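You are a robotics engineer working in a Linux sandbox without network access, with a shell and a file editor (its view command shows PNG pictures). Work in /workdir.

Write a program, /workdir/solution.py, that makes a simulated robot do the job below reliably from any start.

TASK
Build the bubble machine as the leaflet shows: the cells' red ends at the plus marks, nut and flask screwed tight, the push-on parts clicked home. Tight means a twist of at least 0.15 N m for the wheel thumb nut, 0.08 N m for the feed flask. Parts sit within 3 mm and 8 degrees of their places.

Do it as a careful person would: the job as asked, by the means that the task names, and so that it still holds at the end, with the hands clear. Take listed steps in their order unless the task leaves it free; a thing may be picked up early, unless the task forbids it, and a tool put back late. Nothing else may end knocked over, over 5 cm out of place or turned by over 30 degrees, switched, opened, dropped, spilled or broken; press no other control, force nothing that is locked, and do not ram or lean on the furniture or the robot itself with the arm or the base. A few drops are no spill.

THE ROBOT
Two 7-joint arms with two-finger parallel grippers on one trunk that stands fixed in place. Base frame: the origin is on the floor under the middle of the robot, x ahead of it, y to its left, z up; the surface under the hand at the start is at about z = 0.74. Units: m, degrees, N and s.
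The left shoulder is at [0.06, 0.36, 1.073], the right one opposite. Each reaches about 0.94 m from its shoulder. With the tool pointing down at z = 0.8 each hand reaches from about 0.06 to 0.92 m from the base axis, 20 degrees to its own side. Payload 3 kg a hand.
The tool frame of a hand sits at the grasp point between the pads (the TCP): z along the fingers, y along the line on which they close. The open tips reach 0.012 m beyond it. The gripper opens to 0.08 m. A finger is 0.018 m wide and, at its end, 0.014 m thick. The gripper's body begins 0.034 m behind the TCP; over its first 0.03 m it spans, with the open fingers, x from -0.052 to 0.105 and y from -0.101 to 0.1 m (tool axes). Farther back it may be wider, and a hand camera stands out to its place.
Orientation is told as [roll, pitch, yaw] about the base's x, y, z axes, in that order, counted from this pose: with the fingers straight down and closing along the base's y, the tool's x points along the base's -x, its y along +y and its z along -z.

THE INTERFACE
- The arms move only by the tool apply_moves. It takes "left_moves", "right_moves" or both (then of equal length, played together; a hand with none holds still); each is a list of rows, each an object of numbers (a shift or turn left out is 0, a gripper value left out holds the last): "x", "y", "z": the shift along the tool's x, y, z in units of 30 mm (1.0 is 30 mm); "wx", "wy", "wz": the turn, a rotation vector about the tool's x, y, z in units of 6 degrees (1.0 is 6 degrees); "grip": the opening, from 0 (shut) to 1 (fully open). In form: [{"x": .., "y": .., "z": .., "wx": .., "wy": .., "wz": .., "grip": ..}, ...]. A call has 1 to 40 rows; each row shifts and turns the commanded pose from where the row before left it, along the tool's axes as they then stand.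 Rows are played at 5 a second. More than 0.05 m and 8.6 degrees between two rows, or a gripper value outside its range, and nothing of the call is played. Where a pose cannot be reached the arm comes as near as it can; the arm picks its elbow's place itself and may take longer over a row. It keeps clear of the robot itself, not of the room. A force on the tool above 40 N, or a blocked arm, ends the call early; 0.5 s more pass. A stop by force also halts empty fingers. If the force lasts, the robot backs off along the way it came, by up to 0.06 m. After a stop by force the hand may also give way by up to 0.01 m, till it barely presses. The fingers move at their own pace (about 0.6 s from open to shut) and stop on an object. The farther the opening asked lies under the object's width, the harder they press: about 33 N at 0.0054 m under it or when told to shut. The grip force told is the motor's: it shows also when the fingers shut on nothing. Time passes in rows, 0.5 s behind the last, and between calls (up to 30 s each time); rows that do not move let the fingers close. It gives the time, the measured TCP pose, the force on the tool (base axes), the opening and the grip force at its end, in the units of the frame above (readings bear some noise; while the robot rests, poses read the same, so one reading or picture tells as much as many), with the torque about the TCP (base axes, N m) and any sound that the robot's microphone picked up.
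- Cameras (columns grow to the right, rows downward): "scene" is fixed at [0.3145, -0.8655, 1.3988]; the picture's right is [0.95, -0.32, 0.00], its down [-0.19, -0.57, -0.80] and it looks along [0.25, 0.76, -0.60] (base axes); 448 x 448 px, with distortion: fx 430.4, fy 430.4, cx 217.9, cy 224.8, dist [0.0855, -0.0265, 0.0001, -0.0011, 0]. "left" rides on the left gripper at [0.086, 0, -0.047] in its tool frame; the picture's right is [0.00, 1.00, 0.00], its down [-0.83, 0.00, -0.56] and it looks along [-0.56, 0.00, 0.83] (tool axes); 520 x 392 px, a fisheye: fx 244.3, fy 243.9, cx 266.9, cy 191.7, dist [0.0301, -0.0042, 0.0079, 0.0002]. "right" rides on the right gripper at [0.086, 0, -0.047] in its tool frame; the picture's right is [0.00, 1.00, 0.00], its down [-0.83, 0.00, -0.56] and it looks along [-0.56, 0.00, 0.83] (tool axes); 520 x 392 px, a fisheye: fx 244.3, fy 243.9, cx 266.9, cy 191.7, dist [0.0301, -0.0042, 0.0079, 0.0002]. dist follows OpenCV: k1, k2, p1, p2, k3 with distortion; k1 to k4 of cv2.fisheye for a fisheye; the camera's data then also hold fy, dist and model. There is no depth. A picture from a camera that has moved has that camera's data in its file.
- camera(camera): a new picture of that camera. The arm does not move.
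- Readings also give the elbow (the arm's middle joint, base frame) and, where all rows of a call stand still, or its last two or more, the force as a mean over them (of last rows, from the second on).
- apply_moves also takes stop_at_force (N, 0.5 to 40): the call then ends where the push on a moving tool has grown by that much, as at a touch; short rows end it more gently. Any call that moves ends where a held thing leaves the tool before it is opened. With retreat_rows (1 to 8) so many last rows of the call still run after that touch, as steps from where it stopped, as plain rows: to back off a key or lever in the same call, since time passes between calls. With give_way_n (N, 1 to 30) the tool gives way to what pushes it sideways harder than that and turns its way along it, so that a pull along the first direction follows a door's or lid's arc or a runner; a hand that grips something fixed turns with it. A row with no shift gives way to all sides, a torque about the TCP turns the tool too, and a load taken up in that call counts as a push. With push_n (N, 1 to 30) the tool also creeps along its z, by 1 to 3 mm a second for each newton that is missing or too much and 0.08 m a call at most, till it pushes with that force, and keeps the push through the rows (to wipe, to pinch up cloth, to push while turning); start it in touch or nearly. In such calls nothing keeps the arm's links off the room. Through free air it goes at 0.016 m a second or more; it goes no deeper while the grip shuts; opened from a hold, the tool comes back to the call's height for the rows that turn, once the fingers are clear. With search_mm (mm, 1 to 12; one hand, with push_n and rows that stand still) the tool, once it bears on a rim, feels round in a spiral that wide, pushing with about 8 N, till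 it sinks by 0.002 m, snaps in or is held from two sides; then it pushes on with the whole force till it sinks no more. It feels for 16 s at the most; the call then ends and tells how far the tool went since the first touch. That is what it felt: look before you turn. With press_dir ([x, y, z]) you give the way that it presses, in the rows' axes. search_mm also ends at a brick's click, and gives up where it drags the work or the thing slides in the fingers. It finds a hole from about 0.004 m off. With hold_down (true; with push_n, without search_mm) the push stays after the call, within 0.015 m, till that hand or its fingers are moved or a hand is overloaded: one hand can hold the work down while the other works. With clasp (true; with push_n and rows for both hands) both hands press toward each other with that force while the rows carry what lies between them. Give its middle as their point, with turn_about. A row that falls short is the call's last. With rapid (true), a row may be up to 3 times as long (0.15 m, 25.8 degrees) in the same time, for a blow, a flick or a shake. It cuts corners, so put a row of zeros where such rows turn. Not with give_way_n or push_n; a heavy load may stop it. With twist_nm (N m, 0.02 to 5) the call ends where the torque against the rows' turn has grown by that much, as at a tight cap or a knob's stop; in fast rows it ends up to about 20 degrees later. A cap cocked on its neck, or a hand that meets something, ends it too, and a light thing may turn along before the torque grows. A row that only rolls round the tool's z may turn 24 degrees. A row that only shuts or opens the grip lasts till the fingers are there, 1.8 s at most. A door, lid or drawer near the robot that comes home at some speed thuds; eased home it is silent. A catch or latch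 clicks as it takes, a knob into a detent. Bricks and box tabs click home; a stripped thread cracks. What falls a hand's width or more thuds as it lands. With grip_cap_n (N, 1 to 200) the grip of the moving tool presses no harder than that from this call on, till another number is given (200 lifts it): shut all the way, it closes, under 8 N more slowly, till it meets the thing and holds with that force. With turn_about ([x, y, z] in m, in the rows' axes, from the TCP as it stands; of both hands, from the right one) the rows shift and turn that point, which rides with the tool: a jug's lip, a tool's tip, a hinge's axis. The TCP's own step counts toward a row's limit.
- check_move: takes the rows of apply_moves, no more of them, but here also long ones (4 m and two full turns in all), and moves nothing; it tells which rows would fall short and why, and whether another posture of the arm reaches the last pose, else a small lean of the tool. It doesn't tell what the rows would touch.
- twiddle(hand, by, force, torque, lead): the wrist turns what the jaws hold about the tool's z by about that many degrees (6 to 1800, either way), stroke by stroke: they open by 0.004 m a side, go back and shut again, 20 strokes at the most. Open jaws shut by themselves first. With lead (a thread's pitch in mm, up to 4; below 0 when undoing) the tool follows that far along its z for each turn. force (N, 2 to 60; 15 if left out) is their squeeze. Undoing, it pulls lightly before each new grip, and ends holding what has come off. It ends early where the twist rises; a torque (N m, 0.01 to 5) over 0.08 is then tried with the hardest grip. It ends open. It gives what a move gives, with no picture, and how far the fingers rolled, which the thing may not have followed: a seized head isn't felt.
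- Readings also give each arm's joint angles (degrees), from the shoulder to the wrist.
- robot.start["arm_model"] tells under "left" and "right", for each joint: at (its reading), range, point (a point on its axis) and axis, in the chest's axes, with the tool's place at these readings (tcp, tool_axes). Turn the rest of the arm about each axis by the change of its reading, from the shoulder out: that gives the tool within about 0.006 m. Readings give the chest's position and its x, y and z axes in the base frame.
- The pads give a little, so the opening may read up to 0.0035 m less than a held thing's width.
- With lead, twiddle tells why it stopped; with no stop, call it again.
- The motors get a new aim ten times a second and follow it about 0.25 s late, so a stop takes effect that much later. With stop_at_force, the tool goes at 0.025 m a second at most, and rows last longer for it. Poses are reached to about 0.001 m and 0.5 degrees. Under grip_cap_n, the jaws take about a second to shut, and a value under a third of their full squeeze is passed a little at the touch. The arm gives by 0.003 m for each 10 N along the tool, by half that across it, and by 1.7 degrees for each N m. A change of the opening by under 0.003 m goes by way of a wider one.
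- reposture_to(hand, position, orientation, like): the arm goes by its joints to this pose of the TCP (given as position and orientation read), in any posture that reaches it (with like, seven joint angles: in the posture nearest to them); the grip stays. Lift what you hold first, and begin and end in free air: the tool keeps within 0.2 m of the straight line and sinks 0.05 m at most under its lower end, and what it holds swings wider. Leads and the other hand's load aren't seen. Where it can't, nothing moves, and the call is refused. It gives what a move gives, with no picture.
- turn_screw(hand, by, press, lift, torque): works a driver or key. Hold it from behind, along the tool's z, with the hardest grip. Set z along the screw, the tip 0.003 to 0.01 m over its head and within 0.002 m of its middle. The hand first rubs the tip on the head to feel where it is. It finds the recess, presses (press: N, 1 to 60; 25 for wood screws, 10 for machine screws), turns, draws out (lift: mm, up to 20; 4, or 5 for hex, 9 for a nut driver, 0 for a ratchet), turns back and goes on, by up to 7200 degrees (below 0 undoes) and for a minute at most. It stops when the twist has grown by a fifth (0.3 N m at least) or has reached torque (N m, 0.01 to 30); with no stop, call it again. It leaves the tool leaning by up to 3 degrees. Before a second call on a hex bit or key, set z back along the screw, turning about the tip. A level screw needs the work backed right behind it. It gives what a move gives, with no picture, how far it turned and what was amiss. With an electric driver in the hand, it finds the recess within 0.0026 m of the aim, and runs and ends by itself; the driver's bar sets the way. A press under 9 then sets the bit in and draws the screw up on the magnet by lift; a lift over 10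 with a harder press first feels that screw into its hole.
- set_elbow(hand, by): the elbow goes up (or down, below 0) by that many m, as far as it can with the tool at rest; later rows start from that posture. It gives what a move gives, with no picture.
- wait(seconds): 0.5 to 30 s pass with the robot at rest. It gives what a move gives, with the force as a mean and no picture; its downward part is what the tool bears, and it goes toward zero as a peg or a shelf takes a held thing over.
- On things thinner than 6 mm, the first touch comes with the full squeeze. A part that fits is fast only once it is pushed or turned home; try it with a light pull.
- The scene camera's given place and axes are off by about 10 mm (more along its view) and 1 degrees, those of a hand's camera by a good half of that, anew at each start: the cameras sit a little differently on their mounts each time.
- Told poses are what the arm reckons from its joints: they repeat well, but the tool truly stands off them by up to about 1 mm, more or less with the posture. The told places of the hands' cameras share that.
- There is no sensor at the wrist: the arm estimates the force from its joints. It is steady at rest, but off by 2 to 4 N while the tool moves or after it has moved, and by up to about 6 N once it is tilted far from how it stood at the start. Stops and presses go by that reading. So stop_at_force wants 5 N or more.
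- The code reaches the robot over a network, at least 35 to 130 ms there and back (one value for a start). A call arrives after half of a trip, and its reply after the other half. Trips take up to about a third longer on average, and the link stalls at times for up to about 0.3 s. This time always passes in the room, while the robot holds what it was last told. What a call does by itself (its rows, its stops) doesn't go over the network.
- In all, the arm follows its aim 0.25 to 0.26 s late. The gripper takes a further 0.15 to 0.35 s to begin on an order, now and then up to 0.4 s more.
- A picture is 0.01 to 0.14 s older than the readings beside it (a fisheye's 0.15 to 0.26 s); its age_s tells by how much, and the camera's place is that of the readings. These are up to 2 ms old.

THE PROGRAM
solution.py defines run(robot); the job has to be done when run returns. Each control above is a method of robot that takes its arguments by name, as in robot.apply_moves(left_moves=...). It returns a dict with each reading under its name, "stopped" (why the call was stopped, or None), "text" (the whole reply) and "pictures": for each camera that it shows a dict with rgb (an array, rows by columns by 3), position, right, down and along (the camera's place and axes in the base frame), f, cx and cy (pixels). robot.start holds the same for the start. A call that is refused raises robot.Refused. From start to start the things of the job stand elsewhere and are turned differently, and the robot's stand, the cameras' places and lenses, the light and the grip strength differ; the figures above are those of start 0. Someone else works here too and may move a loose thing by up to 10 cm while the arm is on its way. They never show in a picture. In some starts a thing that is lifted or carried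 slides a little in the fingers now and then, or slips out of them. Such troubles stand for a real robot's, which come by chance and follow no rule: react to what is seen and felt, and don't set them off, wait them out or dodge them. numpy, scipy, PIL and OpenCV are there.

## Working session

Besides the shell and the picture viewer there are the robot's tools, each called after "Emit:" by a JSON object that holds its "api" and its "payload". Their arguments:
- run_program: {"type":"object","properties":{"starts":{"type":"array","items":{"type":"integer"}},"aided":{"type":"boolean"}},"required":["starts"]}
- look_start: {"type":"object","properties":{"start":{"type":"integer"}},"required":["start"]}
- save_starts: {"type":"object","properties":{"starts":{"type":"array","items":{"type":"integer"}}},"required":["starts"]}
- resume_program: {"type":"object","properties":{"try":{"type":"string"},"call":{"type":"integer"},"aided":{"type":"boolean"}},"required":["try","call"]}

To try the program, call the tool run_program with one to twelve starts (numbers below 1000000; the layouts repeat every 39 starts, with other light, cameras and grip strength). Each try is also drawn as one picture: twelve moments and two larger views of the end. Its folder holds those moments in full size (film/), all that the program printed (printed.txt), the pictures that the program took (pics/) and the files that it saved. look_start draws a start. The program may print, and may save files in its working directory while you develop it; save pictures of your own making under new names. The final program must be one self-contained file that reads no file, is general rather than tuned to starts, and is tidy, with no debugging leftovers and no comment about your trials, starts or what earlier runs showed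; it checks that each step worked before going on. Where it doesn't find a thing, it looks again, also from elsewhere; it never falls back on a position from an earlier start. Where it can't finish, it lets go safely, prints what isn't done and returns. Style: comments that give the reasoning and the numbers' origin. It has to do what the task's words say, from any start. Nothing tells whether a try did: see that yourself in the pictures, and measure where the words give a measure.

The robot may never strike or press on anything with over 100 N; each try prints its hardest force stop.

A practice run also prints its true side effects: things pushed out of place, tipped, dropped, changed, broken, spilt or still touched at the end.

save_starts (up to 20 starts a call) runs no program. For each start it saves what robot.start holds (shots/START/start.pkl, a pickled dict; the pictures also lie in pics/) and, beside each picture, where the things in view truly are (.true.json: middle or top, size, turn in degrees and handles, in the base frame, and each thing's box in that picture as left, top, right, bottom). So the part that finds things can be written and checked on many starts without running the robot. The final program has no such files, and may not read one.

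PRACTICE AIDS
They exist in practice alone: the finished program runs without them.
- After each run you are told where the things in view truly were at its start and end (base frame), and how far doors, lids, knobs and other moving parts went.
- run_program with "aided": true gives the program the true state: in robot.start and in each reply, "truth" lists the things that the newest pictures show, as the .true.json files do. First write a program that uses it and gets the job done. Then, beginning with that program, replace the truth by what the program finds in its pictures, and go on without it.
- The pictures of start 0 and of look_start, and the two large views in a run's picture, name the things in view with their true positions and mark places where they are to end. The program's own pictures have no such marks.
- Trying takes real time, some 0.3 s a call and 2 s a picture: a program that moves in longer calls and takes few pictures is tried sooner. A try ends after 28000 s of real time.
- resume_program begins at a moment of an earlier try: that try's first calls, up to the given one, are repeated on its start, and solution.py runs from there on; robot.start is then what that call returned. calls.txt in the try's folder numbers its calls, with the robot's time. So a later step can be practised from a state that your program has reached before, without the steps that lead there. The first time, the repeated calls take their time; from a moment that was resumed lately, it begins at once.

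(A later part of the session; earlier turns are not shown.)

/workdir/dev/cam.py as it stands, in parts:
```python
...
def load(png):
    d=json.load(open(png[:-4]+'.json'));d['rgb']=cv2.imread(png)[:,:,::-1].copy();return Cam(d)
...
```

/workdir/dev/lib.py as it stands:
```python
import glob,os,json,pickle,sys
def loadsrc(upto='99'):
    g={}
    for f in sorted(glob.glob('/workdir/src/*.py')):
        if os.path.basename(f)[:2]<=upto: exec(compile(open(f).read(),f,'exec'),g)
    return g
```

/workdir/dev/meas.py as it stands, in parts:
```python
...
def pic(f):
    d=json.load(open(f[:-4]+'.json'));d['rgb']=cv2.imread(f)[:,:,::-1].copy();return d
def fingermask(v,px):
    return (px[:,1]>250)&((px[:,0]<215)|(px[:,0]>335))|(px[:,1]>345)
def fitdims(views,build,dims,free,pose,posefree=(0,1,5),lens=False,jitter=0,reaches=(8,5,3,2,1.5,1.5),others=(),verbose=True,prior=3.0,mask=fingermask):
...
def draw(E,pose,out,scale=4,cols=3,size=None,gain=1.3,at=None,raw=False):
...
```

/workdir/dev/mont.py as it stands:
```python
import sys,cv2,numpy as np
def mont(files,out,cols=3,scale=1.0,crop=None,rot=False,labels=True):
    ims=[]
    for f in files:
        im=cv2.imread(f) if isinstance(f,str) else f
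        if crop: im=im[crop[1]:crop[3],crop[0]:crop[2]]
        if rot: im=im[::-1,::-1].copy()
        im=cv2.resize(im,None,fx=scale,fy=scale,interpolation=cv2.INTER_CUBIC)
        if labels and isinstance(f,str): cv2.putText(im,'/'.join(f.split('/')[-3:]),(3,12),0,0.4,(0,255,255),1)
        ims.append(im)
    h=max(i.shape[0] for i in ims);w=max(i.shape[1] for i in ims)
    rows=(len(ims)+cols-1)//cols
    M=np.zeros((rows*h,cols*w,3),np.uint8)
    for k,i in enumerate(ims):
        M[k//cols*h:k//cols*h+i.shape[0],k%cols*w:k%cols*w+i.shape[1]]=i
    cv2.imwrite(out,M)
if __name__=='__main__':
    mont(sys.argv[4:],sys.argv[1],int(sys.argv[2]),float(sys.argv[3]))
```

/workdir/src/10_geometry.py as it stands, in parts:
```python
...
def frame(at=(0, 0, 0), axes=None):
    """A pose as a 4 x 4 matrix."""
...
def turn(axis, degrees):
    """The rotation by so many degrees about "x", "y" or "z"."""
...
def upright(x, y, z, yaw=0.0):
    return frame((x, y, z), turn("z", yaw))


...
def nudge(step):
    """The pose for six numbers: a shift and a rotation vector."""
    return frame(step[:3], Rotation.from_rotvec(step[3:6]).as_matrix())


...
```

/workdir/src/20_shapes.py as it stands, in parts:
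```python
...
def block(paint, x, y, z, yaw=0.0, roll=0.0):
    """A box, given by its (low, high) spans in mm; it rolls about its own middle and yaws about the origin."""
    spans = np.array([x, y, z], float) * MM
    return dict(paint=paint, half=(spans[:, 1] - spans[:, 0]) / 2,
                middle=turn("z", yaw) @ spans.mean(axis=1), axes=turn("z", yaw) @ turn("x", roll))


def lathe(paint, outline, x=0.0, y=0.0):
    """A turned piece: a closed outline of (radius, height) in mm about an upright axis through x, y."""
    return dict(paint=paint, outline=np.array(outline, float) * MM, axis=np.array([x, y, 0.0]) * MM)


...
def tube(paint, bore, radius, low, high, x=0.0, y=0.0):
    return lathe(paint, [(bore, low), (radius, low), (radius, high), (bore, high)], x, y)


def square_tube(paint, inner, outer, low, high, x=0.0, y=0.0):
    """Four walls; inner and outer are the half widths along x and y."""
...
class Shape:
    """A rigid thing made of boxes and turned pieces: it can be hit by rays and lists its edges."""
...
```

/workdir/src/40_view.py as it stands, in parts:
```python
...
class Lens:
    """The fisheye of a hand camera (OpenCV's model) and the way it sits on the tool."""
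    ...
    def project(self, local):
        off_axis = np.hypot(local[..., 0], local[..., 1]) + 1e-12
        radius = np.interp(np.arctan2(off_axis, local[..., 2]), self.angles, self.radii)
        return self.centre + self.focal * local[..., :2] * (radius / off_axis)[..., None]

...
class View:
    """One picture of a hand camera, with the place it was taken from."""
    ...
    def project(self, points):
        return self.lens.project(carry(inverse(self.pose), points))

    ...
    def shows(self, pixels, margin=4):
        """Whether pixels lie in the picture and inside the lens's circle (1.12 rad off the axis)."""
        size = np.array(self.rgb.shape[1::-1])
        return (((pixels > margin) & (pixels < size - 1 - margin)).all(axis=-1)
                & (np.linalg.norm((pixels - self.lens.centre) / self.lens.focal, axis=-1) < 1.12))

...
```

View /workdir/v/a.png

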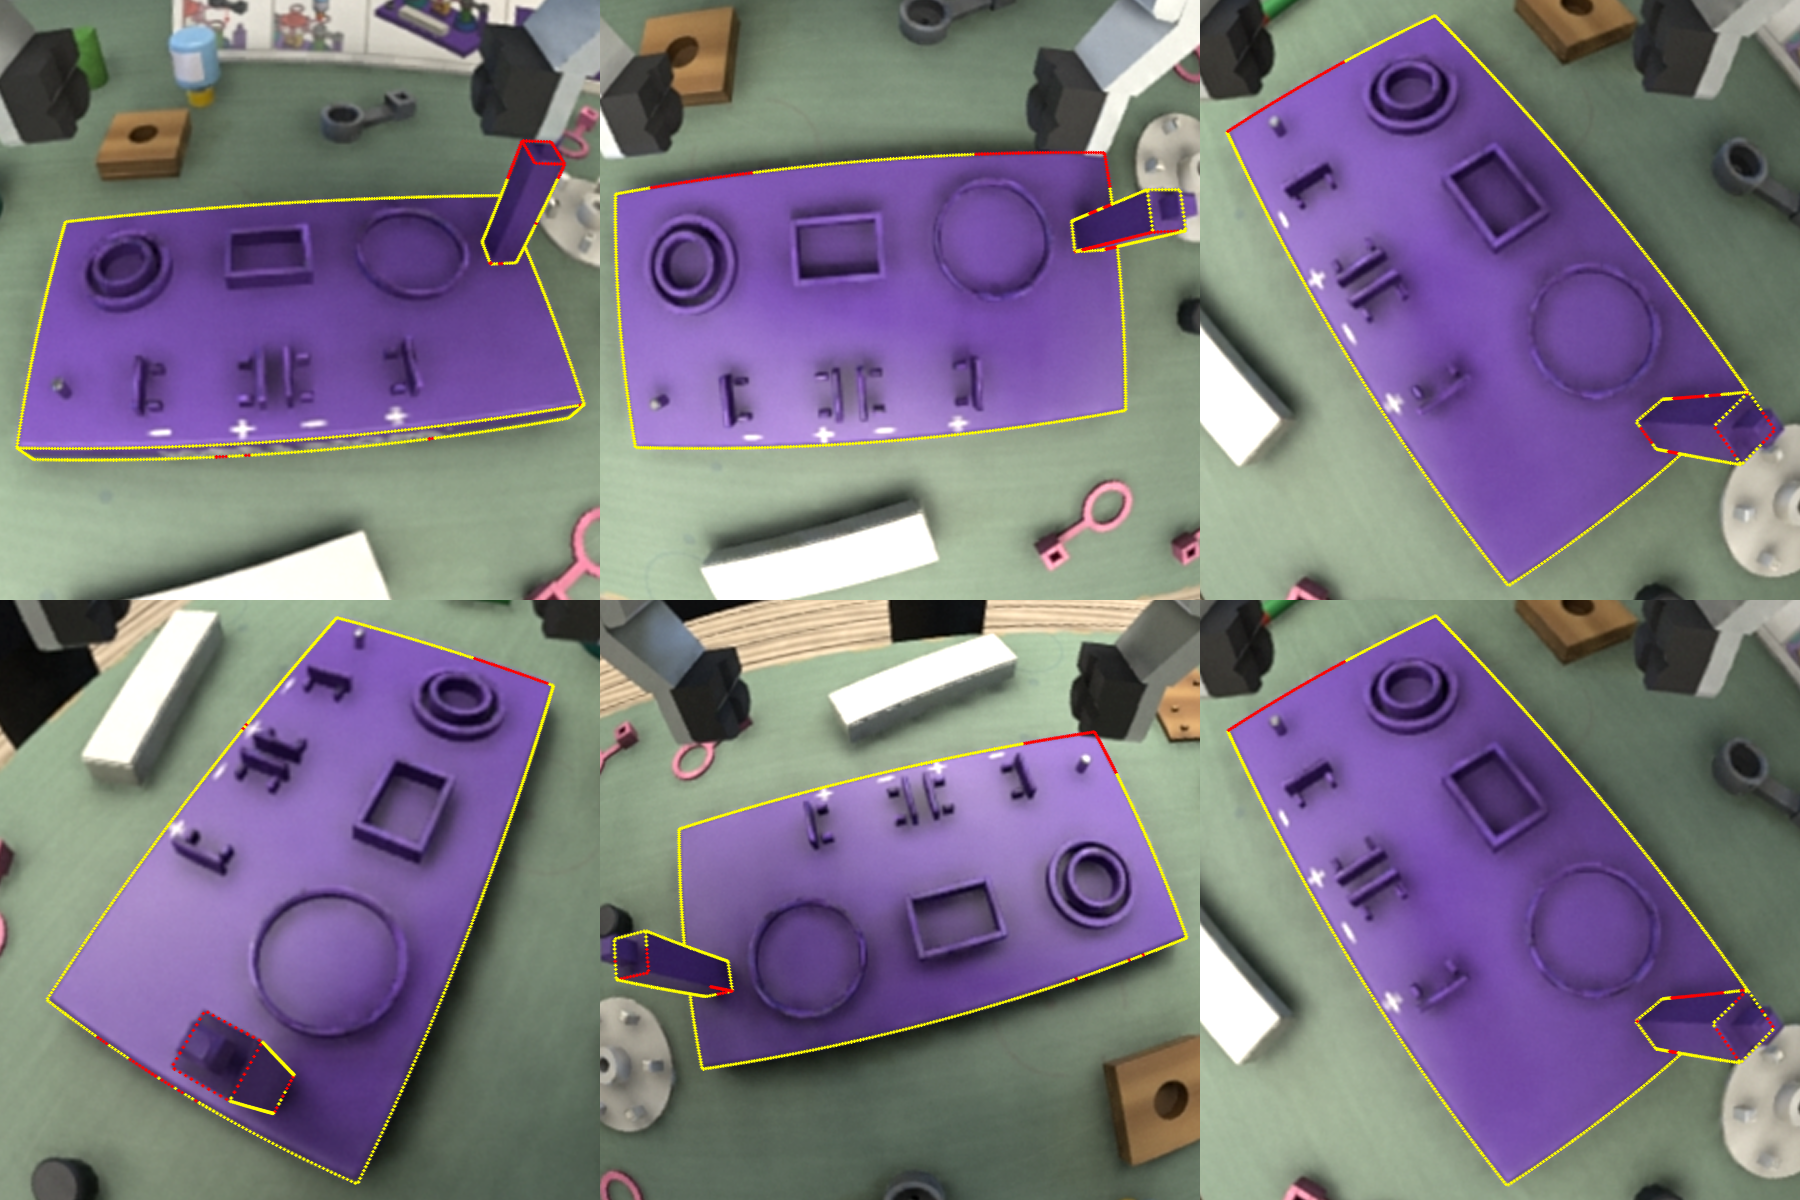

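```bash
cd /workdir/dev; cat > m2.py <<'E'
from meas import *
fs=sorted(glob.glob('../runs/004_start0/pics/*right.png'))[1:]
L=Lens(pic(fs[0]));V=[View(pic(f),L) for f in fs]
L.error=pickle.load(open('L004r.pkl','rb'))
def base(d):
    g=type('g',(),d);H=g.H
    P=[block('purple',(-g.L,g.L),(-g.W,g.W),(g.F,H)),block('purple',(g.px-g.pw,g.px+g.pw),(g.ay-g.pw,g.ay+g.pw),(H,g.ph)),
       block('purple',(g.px-g.qw,g.px+g.qw),(g.ay-g.qw,g.ay+g.qw),(g.ph,g.qh)),
       tube('purple',g.mi,g.mo,H,g.mh,g.mx,g.ay),tube('purple',g.di,g.do,H,g.dh,g.mx,g.ay),tube('purple',g.ri,g.ro,H,g.rh,g.rx,g.ay),
       *square_tube('purple',(g.gi,g.gj),(g.go,g.gp),H,g.gh,g.gx,g.ay),rod('steel',g.kr,H,g.kh,g.kx,g.ky)]
    for c in (g.c1,g.c2):
        for s in (-1,1):
            P.append(block('purple',sorted((c+s*g.wi,c+s*g.wo)),(g.cy-g.ww,g.cy+g.ww),(H,g.wh)))
            for t in (-1,1): P.append(block('purple',sorted((c+s*g.ti,c+s*g.to)),sorted((g.cy+t*g.ui,g.cy+t*g.uo)),(H,g.th)))
            P.append(block('white',(c+s*g.sx-5,c+s*g.sx+5),(g.sy-1.2,g.sy+1.2),(H,H+.1)))
        P.append(block('white',(c+g.sx-1.2,c+g.sx+1.2),(g.sy-5,g.sy+5),(H,H+.1)))
    return Shape(*P)
d=dict(L=133.5,W=70,H=18,F=0,px=116,ay=25,pw=8,ph=91,qw=4,qh=105,mi=12.8,mo=16,mh=30,mx=-88.5,di=21,do=24.5,dh=26,ri=27,ro=30,rh=24,rx=63.5,gi=18.7,gj=12.7,go=21.7,gp=15.7,gh=30,gx=-12.5,kr=3,kh=30,kx=-110,ky=-45,c1=-45,c2=22,cy=-45,wi=26,wo=28.5,ww=12.5,wh=32,ti=18,to=24,ui=7.6,uo=10,th=27,sx=18.5,sy=-64)
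pose=upright(.5759,-.1175,.74,-84.8)
if __name__=='__main__':
    fr=[k for k in d if k not in('L','W')]
    d,pose,E=fitdims(V[:13],base,d,['mx','rx','gx','kx','ky','c1','c2','cy','sx','sy','mh','dh','rh','gh','wh','th'],pose,lens=True,jitter=1,reaches=(2.5,2.5,2.5))
    d,pose,E=fitdims(V[:13],base,d,fr,pose,lens=True,jitter=1,reaches=(2.5,2,2,1.5))
    draw([E[i] for i in (0,7,8,9,10,12)],pose,'../v/a.png',size=260,scale=4.4,at=(-10,-10,20))
    pickle.dump(L.error,open('L004r2.pkl','wb'));pickle.dump(d,open('based.pkl','wb'))
E
python3 m2.py
```

```text
rms 0.49 n 12843.0 / 33766 pose [ 0.5759 -0.1175  0.74  ] -85.12 0.0
   mx=-87.00(0.08), rx=63.75(0.09), gx=-11.60(0.07), kx=-110.10(0.27), ky=-43.16(0.16), c1=-44.85(0.07), c2=21.48(0.07), cy=-43.21(0.06), sx=17.90(0.07), sy=-64.06(0.04), mh=30.04(0.17), dh=25.92(0.16), rh=23.89(0.17), gh=30.09(0.13), wh=29.81(0.16), th=24.82(0.32)
   lens [-5.17  0.97  4.21] [-0.07 -0.37 -0.25]
rms 0.44 n 12637.0 / 33541 pose [ 0.576  -0.1175  0.74  ] -85.21 0.0
   H=19.33(0.48), F=5.40(0.65), px=115.85(0.09), ay=25.00(0.04), pw=7.98(0.03), ph=91.59(0.50), qw=4.00(0.07), qh=104.48(0.51), mi=12.56(0.10), mo=15.86(0.07), mh=31.34(0.50), mx=-87.00(0.09), di=20.92(0.08), do=24.64(0.07), dh=27.43(0.49), ri=27.29(0.07), ro=29.26(0.08), rh=24.75(0.50), rx=63.60(0.09), gi=18.62(0.09), gj=12.59(0.07), go=21.42(0.08), gp=15.41(0.07), gh=31.52(0.49), gx=-11.59(0.08), kr=3.08(0.14), kh=30.89(0.71), kx=-110.37(0.36), ky=-43.14(0.17), c1=-44.86(0.08), c2=21.45(0.07), cy=-43.22(0.06), wi=26.11(0.08), wo=28.51(0.08), ww=12.42(0.09), wh=31.08(0.50), ti=17.08(0.13), to=22.93(0.15), ui=7.86(0.10), uo=10.26(0.10), th=26.98(0.55), sx=17.79(0.08), sy=-64.03(0.05)
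   lens [-5.19  1.48  3.06] [-0.03 -0.38 -0.16]
```

View /workdir/v/a.png

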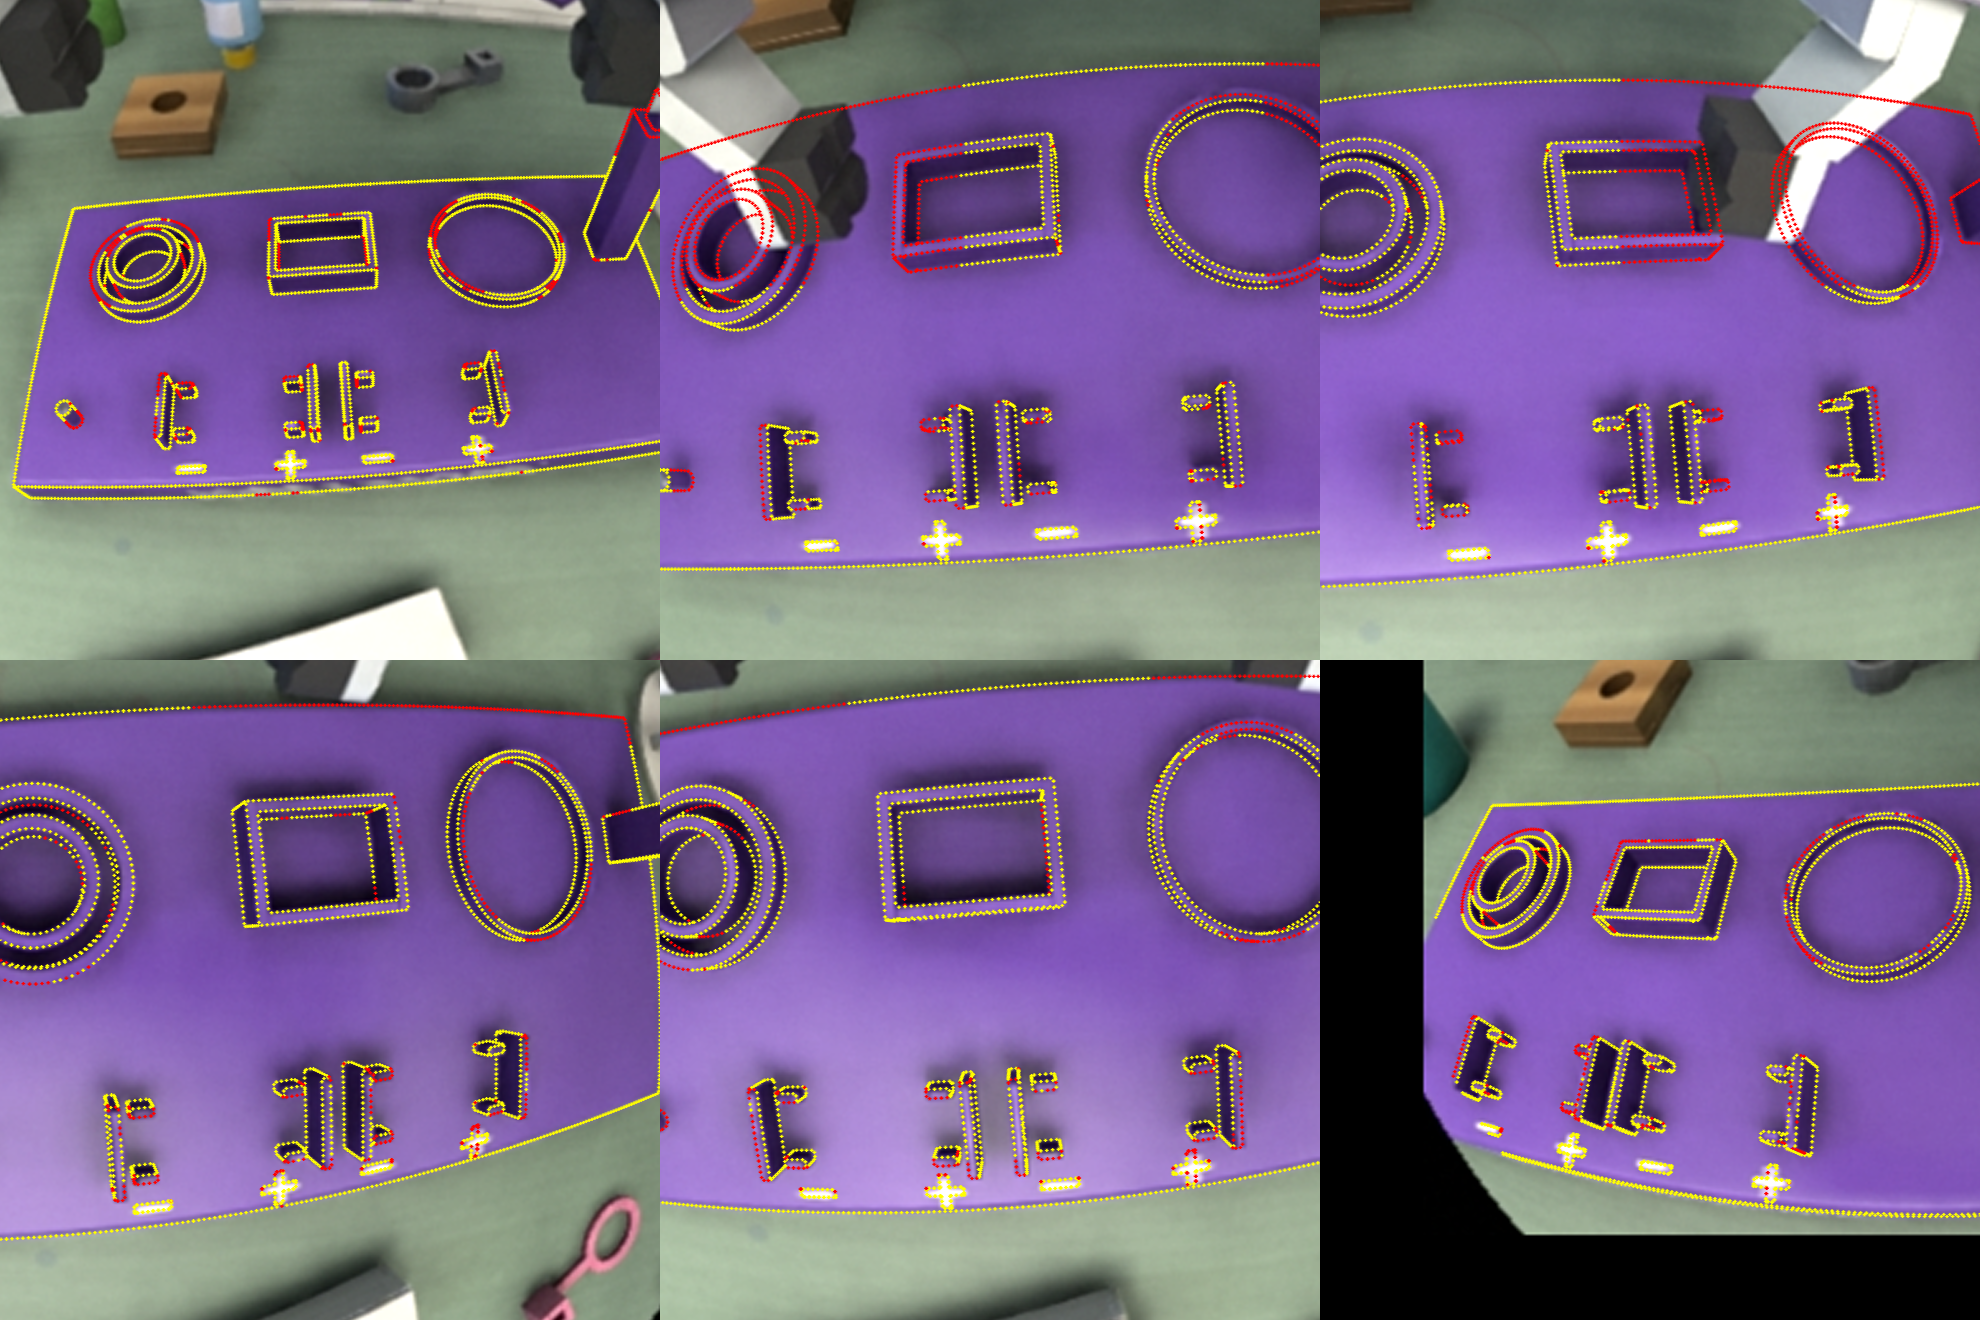

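```bash
cd /workdir/dev; cat > m3.py <<'E'
from meas import *
from m2 import base
from mont import mont
fs=sorted(glob.glob('../runs/004_start0/pics/*right.png'))[1:]
L=Lens(pic(fs[0]));V=[View(pic(f),L) for f in fs]
L.error=pickle.load(open('L004r2.pkl','rb'));bd=pickle.load(open('based.pkl','rb'))
fs=sorted(glob.glob('../runs/004_start0/pics/*left.png'))[1:]
LL=Lens(pic(fs[0]));W=[View(pic(f),LL) for f in fs]
LL.error=nudge(np.array([-.005,0,0,0,0,0]))
_,bp,E=fitdims(W[:5]+W[17:19],base,bd,[],upright(.577,-.119,.74,-84),lens=True,reaches=(15,10,6,4,3,2.5,2),jitter=1)
G=lambda d:type('g',(),d)
def hub(d):
    g=G(d);return Shape(lathe('white',[(g.b,0),(g.R,0),(g.R,g.t),(g.r,g.t),(g.r,g.h),(g.b,g.h)]),*[block('white',(g.pr-g.pw,g.pr+g.pw),(-g.pw,g.pw),(g.t,g.ph),yaw=60*k) for k in range(6)])
def nut(d):
    g=G(d);return Shape(lathe('red',[(g.b,0),(g.R,0),(g.R,g.t),(g.r,g.t),(g.r,g.h),(g.b,g.h)]))
def wand(d):
    g=G(d);return Shape(*square_tube('pink',(g.i,g.i),(g.o,g.o),0,g.h),block('pink',(g.o,g.x-g.R+.3),(-g.w,g.w),(g.z,g.t)),tube('pink',g.r,g.R,g.z,g.t,g.x))
def knob(d):
    g=G(d);return Shape(lathe('black',[(0,0),(g.r0,0),(g.r0,g.t),(g.r,g.t+.5),(g.r,g.h-1),(g.r-1,g.h),(0,g.h)]))
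def arm(d):
    g=G(d);return Shape(*square_tube('grey',(g.i,g.i),(g.o,g.o),0,g.h),block('grey',(g.o,g.x-g.R+.3),(-g.w,g.w),(g.z,g.t)),lathe('grey',[(0,0),(g.R,0),(g.R,g.ch),(g.r,g.ch),(g.r,g.f),(0,g.f)],g.x))
def gear(d):
    g=G(d);return Shape(block('yellow',(-g.a,g.a),(-g.b,g.b),(0,g.h)),rod('white',g.r,g.h,g.h2),rod('steel',g.r2,g.h2,g.h3),rod('steel',g.r3,g.h3,g.h4))
def dish(d):
    g=G(d);return Shape(lathe('blue',[(0,0),(g.R,0),(g.R,g.h),(g.r,g.h),(g.r,g.f),(g.R2,g.f),(g.R2,g.h2),(g.r2,g.h2),(g.r2,g.f),(0,g.f)]))
def duct(d):
    g=G(d);return Shape(tube('teal',g.r,g.R,0,g.h))
def motor(d):
    g=G(d);return Shape(rod('black',g.R,0,g.f),rod('steel',g.R,g.f,g.h),rod('steel',g.r,g.h,g.h2))
def wick(d):
    g=G(d);return Shape(rod('olive',g.R,0,g.h))
def flask(d):
    g=G(d);return Shape(rod('yellow',g.r,0,g.n),lathe('sky',[(0,g.n),(g.r,g.n),(g.R,g.s),(g.R,g.h-g.c),(g.R-g.c,g.h),(0,g.h)]),tube('white',g.R,g.R+.1,g.l0,g.l1))
def stand(d):
    g=G(d);return Shape(block('wood',(-g.a,g.a),(-g.b,g.b),(0,g.h)),rod('black',g.r,g.h,g.h+.05))
def rack(d):
    g=G(d);return Shape(block('wood',(-g.a,g.a),(-g.b,g.b),(0,g.h)))
def cover(d):
    g=G(d);return Shape(block('white',(-g.a,g.a),(-g.b,g.b),(0,g.h)))
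def cell(d):
    g=G(d);return Shape(rod('green',g.R,-g.a,g.m),rod('red',g.R,g.m,g.b))
def near(P,VS,n):
    P=np.array([P[0],P[1],.755]);ok=[v for v in VS if v.shows(v.project(P[None]),20)[0] and not fingermask(v,v.project(P[None])+[0,10])[0]]
    return sorted(ok,key=lambda v:np.linalg.norm(v.pose[:3,3]-P))[:n]
def wp(x,y,yaw,off): return upright(x,y,.74,yaw)@frame((-off*MM,0,0))
J=dict(
hub=(hub,dict(b=4.2,R=41,t=4,r=10,h=18,pr=32,pw=2.8,ph=16),upright(.652,-.313,.74,-92),V),
nut=(nut,dict(b=3.2,R=28,t=3,r=13,h=18),upright(.677,-.439,.74,0),V),
wand=(wand,dict(i=3.2,o=7,h=14,x=43,R=17,r=12.5,w=2.8,z=0,t=4),wp(.51,-.389,126,26.5),V),
knob=(knob,dict(r0=10.5,r=11,t=13,h=18),upright(.566,-.311,.74,0),V),
arm=(arm,dict(i=4.4,o=9,h=15,x=52.3,R=15,r=11,w=6,z=0,t=6,ch=20,f=4),wp(.764,-.19,116,0),V),
gear=(gear,dict(a=18,b=12,h=42,r=8,h2=58,r2=3.8,h3=76,r3=3,h4=91),upright(.537,.185,.74,-177),W),
dish=(dish,dict(R=26,h=26,r=23.5,f=3,R2=16,h2=13,r2=13.6),upright(.642,.246,.74,0),W),
duct=(duct,dict(R=28,r=25.5,h=58),upright(.644,.127,.74,0),W),
motor=(motor,dict(R=12,f=3,h=26,r=2,h2=38),upright(.788,.166,.74,0),W),
wick=(wick,dict(R=13,h=52),upright(.821,.065,.74,0),W),
flask=(flask,dict(r=9.5,n=16,R=17,s=22,h=62,c=3,l0=26,l1=50),upright(.803,-.017,.74,0),W+V),
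stand=(stand,dict(a=30,b=30,h=20,r=11),upright(.715,-.002,.74,0),W),
rack=(rack,dict(a=46,b=32,h=6),upright(.446,.114,.74,0),W),
cover=(cover,dict(a=65,b=16,h=20),upright(.43,-.089,.74,109),V),
cell=(cell,dict(R=7,a=25,m=15,b=24),upright(.553,.108,.747,-161)@frame(axes=turn('y',90)),W),
)
ims=[]
for k in sys.argv[1:]:
    f,d,p,VS=J[k];vs=near(p[:3,3],VS,6);print(k)
    pf=(0,1,5) if k!='cell' else (1,3)
    d,p,E=fitdims(vs,f,d,[],p,posefree=pf,reaches=(15,10,6,4),verbose=False)
    d,p,E=fitdims(vs,f,d,list(d),p,posefree=pf,reaches=(5,4,3,2.5,2,2),jitter=1.5)
    ims+=draw(E[:5],p,None,scale=2.6)
mont(ims,'../v/a.png',5)
E
python3 m3.py hub nut wand knob arm; cp ../v/a.png ../v/b.png;  python3 m3.py gear dish duct motor wick;cp ../v/a.png ../v/c.png;  python3 m3.py flask stand rack cover cell
```

```text
rms 0.47 n 6833.0 / 17086 pose [ 0.5764 -0.1197  0.74  ] -83.85 0.0
   
   lens [-4.58 -1.03 -4.93] [ 0.12  0.08 -0.06]
hub
rms 0.48 n 1269.0 / 3267 pose [ 0.6534 -0.3141  0.74  ] -91.76 0.0
   b=4.33(0.14), R=40.73(0.06), t=5.26(0.21), r=10.79(0.11), h=19.14(0.28), pr=32.04(0.09), pw=3.05(0.05), ph=17.23(0.23)
nut
rms 0.51 n 797.0 / 1590 pose [ 0.6875 -0.4529  0.74  ] -101.66 0.0
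   b=3.04(0.32), R=29.25(0.09), t=3.89(0.26), r=13.47(0.13), h=17.94(0.25)
wand
rms 0.4 n 1202.0 / 1834 pose [ 0.5271 -0.4113  0.74  ] 126.02 0.0
   i=3.36(0.14), o=6.88(0.05), h=14.96(0.27), x=43.11(0.13), R=16.55(0.06), r=11.97(0.07), w=2.81(0.08), z=0.92(0.27), t=4.28(0.25)
knob
rms 0.38 n 402.0 / 561 pose [ 0.5673 -0.3117  0.74  ] -166.48 0.0
   r0=9.65(0.18), r=10.96(0.05), t=9.85(0.99), h=18.51(0.26)
arm
rms 0.58 n 963.0 / 2597 pose [ 0.7614 -0.1936  0.74  ] 119.4 0.0
   i=6.64(0.13), o=6.61(0.13), h=16.05(0.34), x=50.82(0.23), R=12.24(0.14), r=12.09(0.15), w=3.91(0.37), z=0.89(0.57), t=14.40(0.69), ch=15.26(0.32), f=5.34(0.74)
rms 0.47 n 6833.0 / 17086 pose [ 0.5764 -0.1197  0.74  ] -83.85 0.0
   
   lens [-4.58 -1.03 -4.93] [ 0.12  0.08 -0.06]
gear
rms 0.46 n 862.0 / 1612 pose [0.5352 0.1847 0.74  ] -177.28 0.0
   a=18.26(0.08), b=12.10(0.07), h=39.61(0.29), r=9.14(0.06), h2=56.60(0.31), r2=3.97(0.07), h3=74.69(0.64), r3=2.90(0.10), h4=90.19(0.37)
dish
rms 0.46 n 1476.0 / 2969 pose [0.6404 0.2468 0.74  ] -120.76 0.0
   R=26.05(0.08), h=25.43(0.22), r=26.10(0.07), f=0.47(0.35), R2=16.94(0.13), h2=13.25(0.37), r2=13.74(0.17)
duct
rms 0.66 n 1020.0 / 2180 pose [0.6576 0.1175 0.74  ] 9.41 0.0
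   R=28.31(0.08), r=26.01(0.11), h=56.21(0.18)
motor
rms 0.62 n 625.0 / 1083 pose [0.7857 0.166  0.74  ] 64.42 0.0
   R=11.82(0.13), f=4.44(0.32), h=24.89(0.36), r=2.39(0.31), h2=36.88(0.71)
wick
rms 0.57 n 510.0 / 897 pose [0.8183 0.0647 0.74  ] 23.16 0.0
   R=13.05(0.09), h=51.42(0.36)
rms 0.47 n 6833.0 / 17086 pose [ 0.5764 -0.1197  0.74  ] -83.85 0.0
   
   lens [-4.58 -1.03 -4.93] [ 0.12  0.08 -0.06]
flask
rms 0.64 n 188.0 / 1825 pose [ 0.7981 -0.0216  0.74  ] -9.35 0.0
   r=7.99(1.27), n=15.97(3.00), R=16.50(0.26), s=20.53(1.38), h=60.76(1.04), c=5.27(1.22), l0=23.34(0.95), l1=45.87(0.43)
stand
rms 0.39 n 1022.0 / 1868 pose [ 0.7133 -0.0108  0.74  ] -0.02 0.0
   a=27.91(0.10), b=27.92(0.07), h=18.13(0.21), r=10.60(0.14)
rack
rms 0.46 n 901.0 / 1722 pose [0.4483 0.1138 0.74  ] 0.04 0.0
   a=46.21(0.55), b=35.38(0.08), h=5.42(0.22)
cover
rms 0.21 n 1402.0 / 1907 pose [ 0.4308 -0.0892  0.74  ] 109.27 0.0
   a=65.11(0.11), b=15.73(0.05), h=20.20(0.21)
cell
rms 0.55 n 615.0 / 763 pose [0.553 0.108 0.747] -161.0 90.0
   R=6.99(0.06), a=22.91(0.28), m=16.14(0.21), b=25.53(0.25)
```

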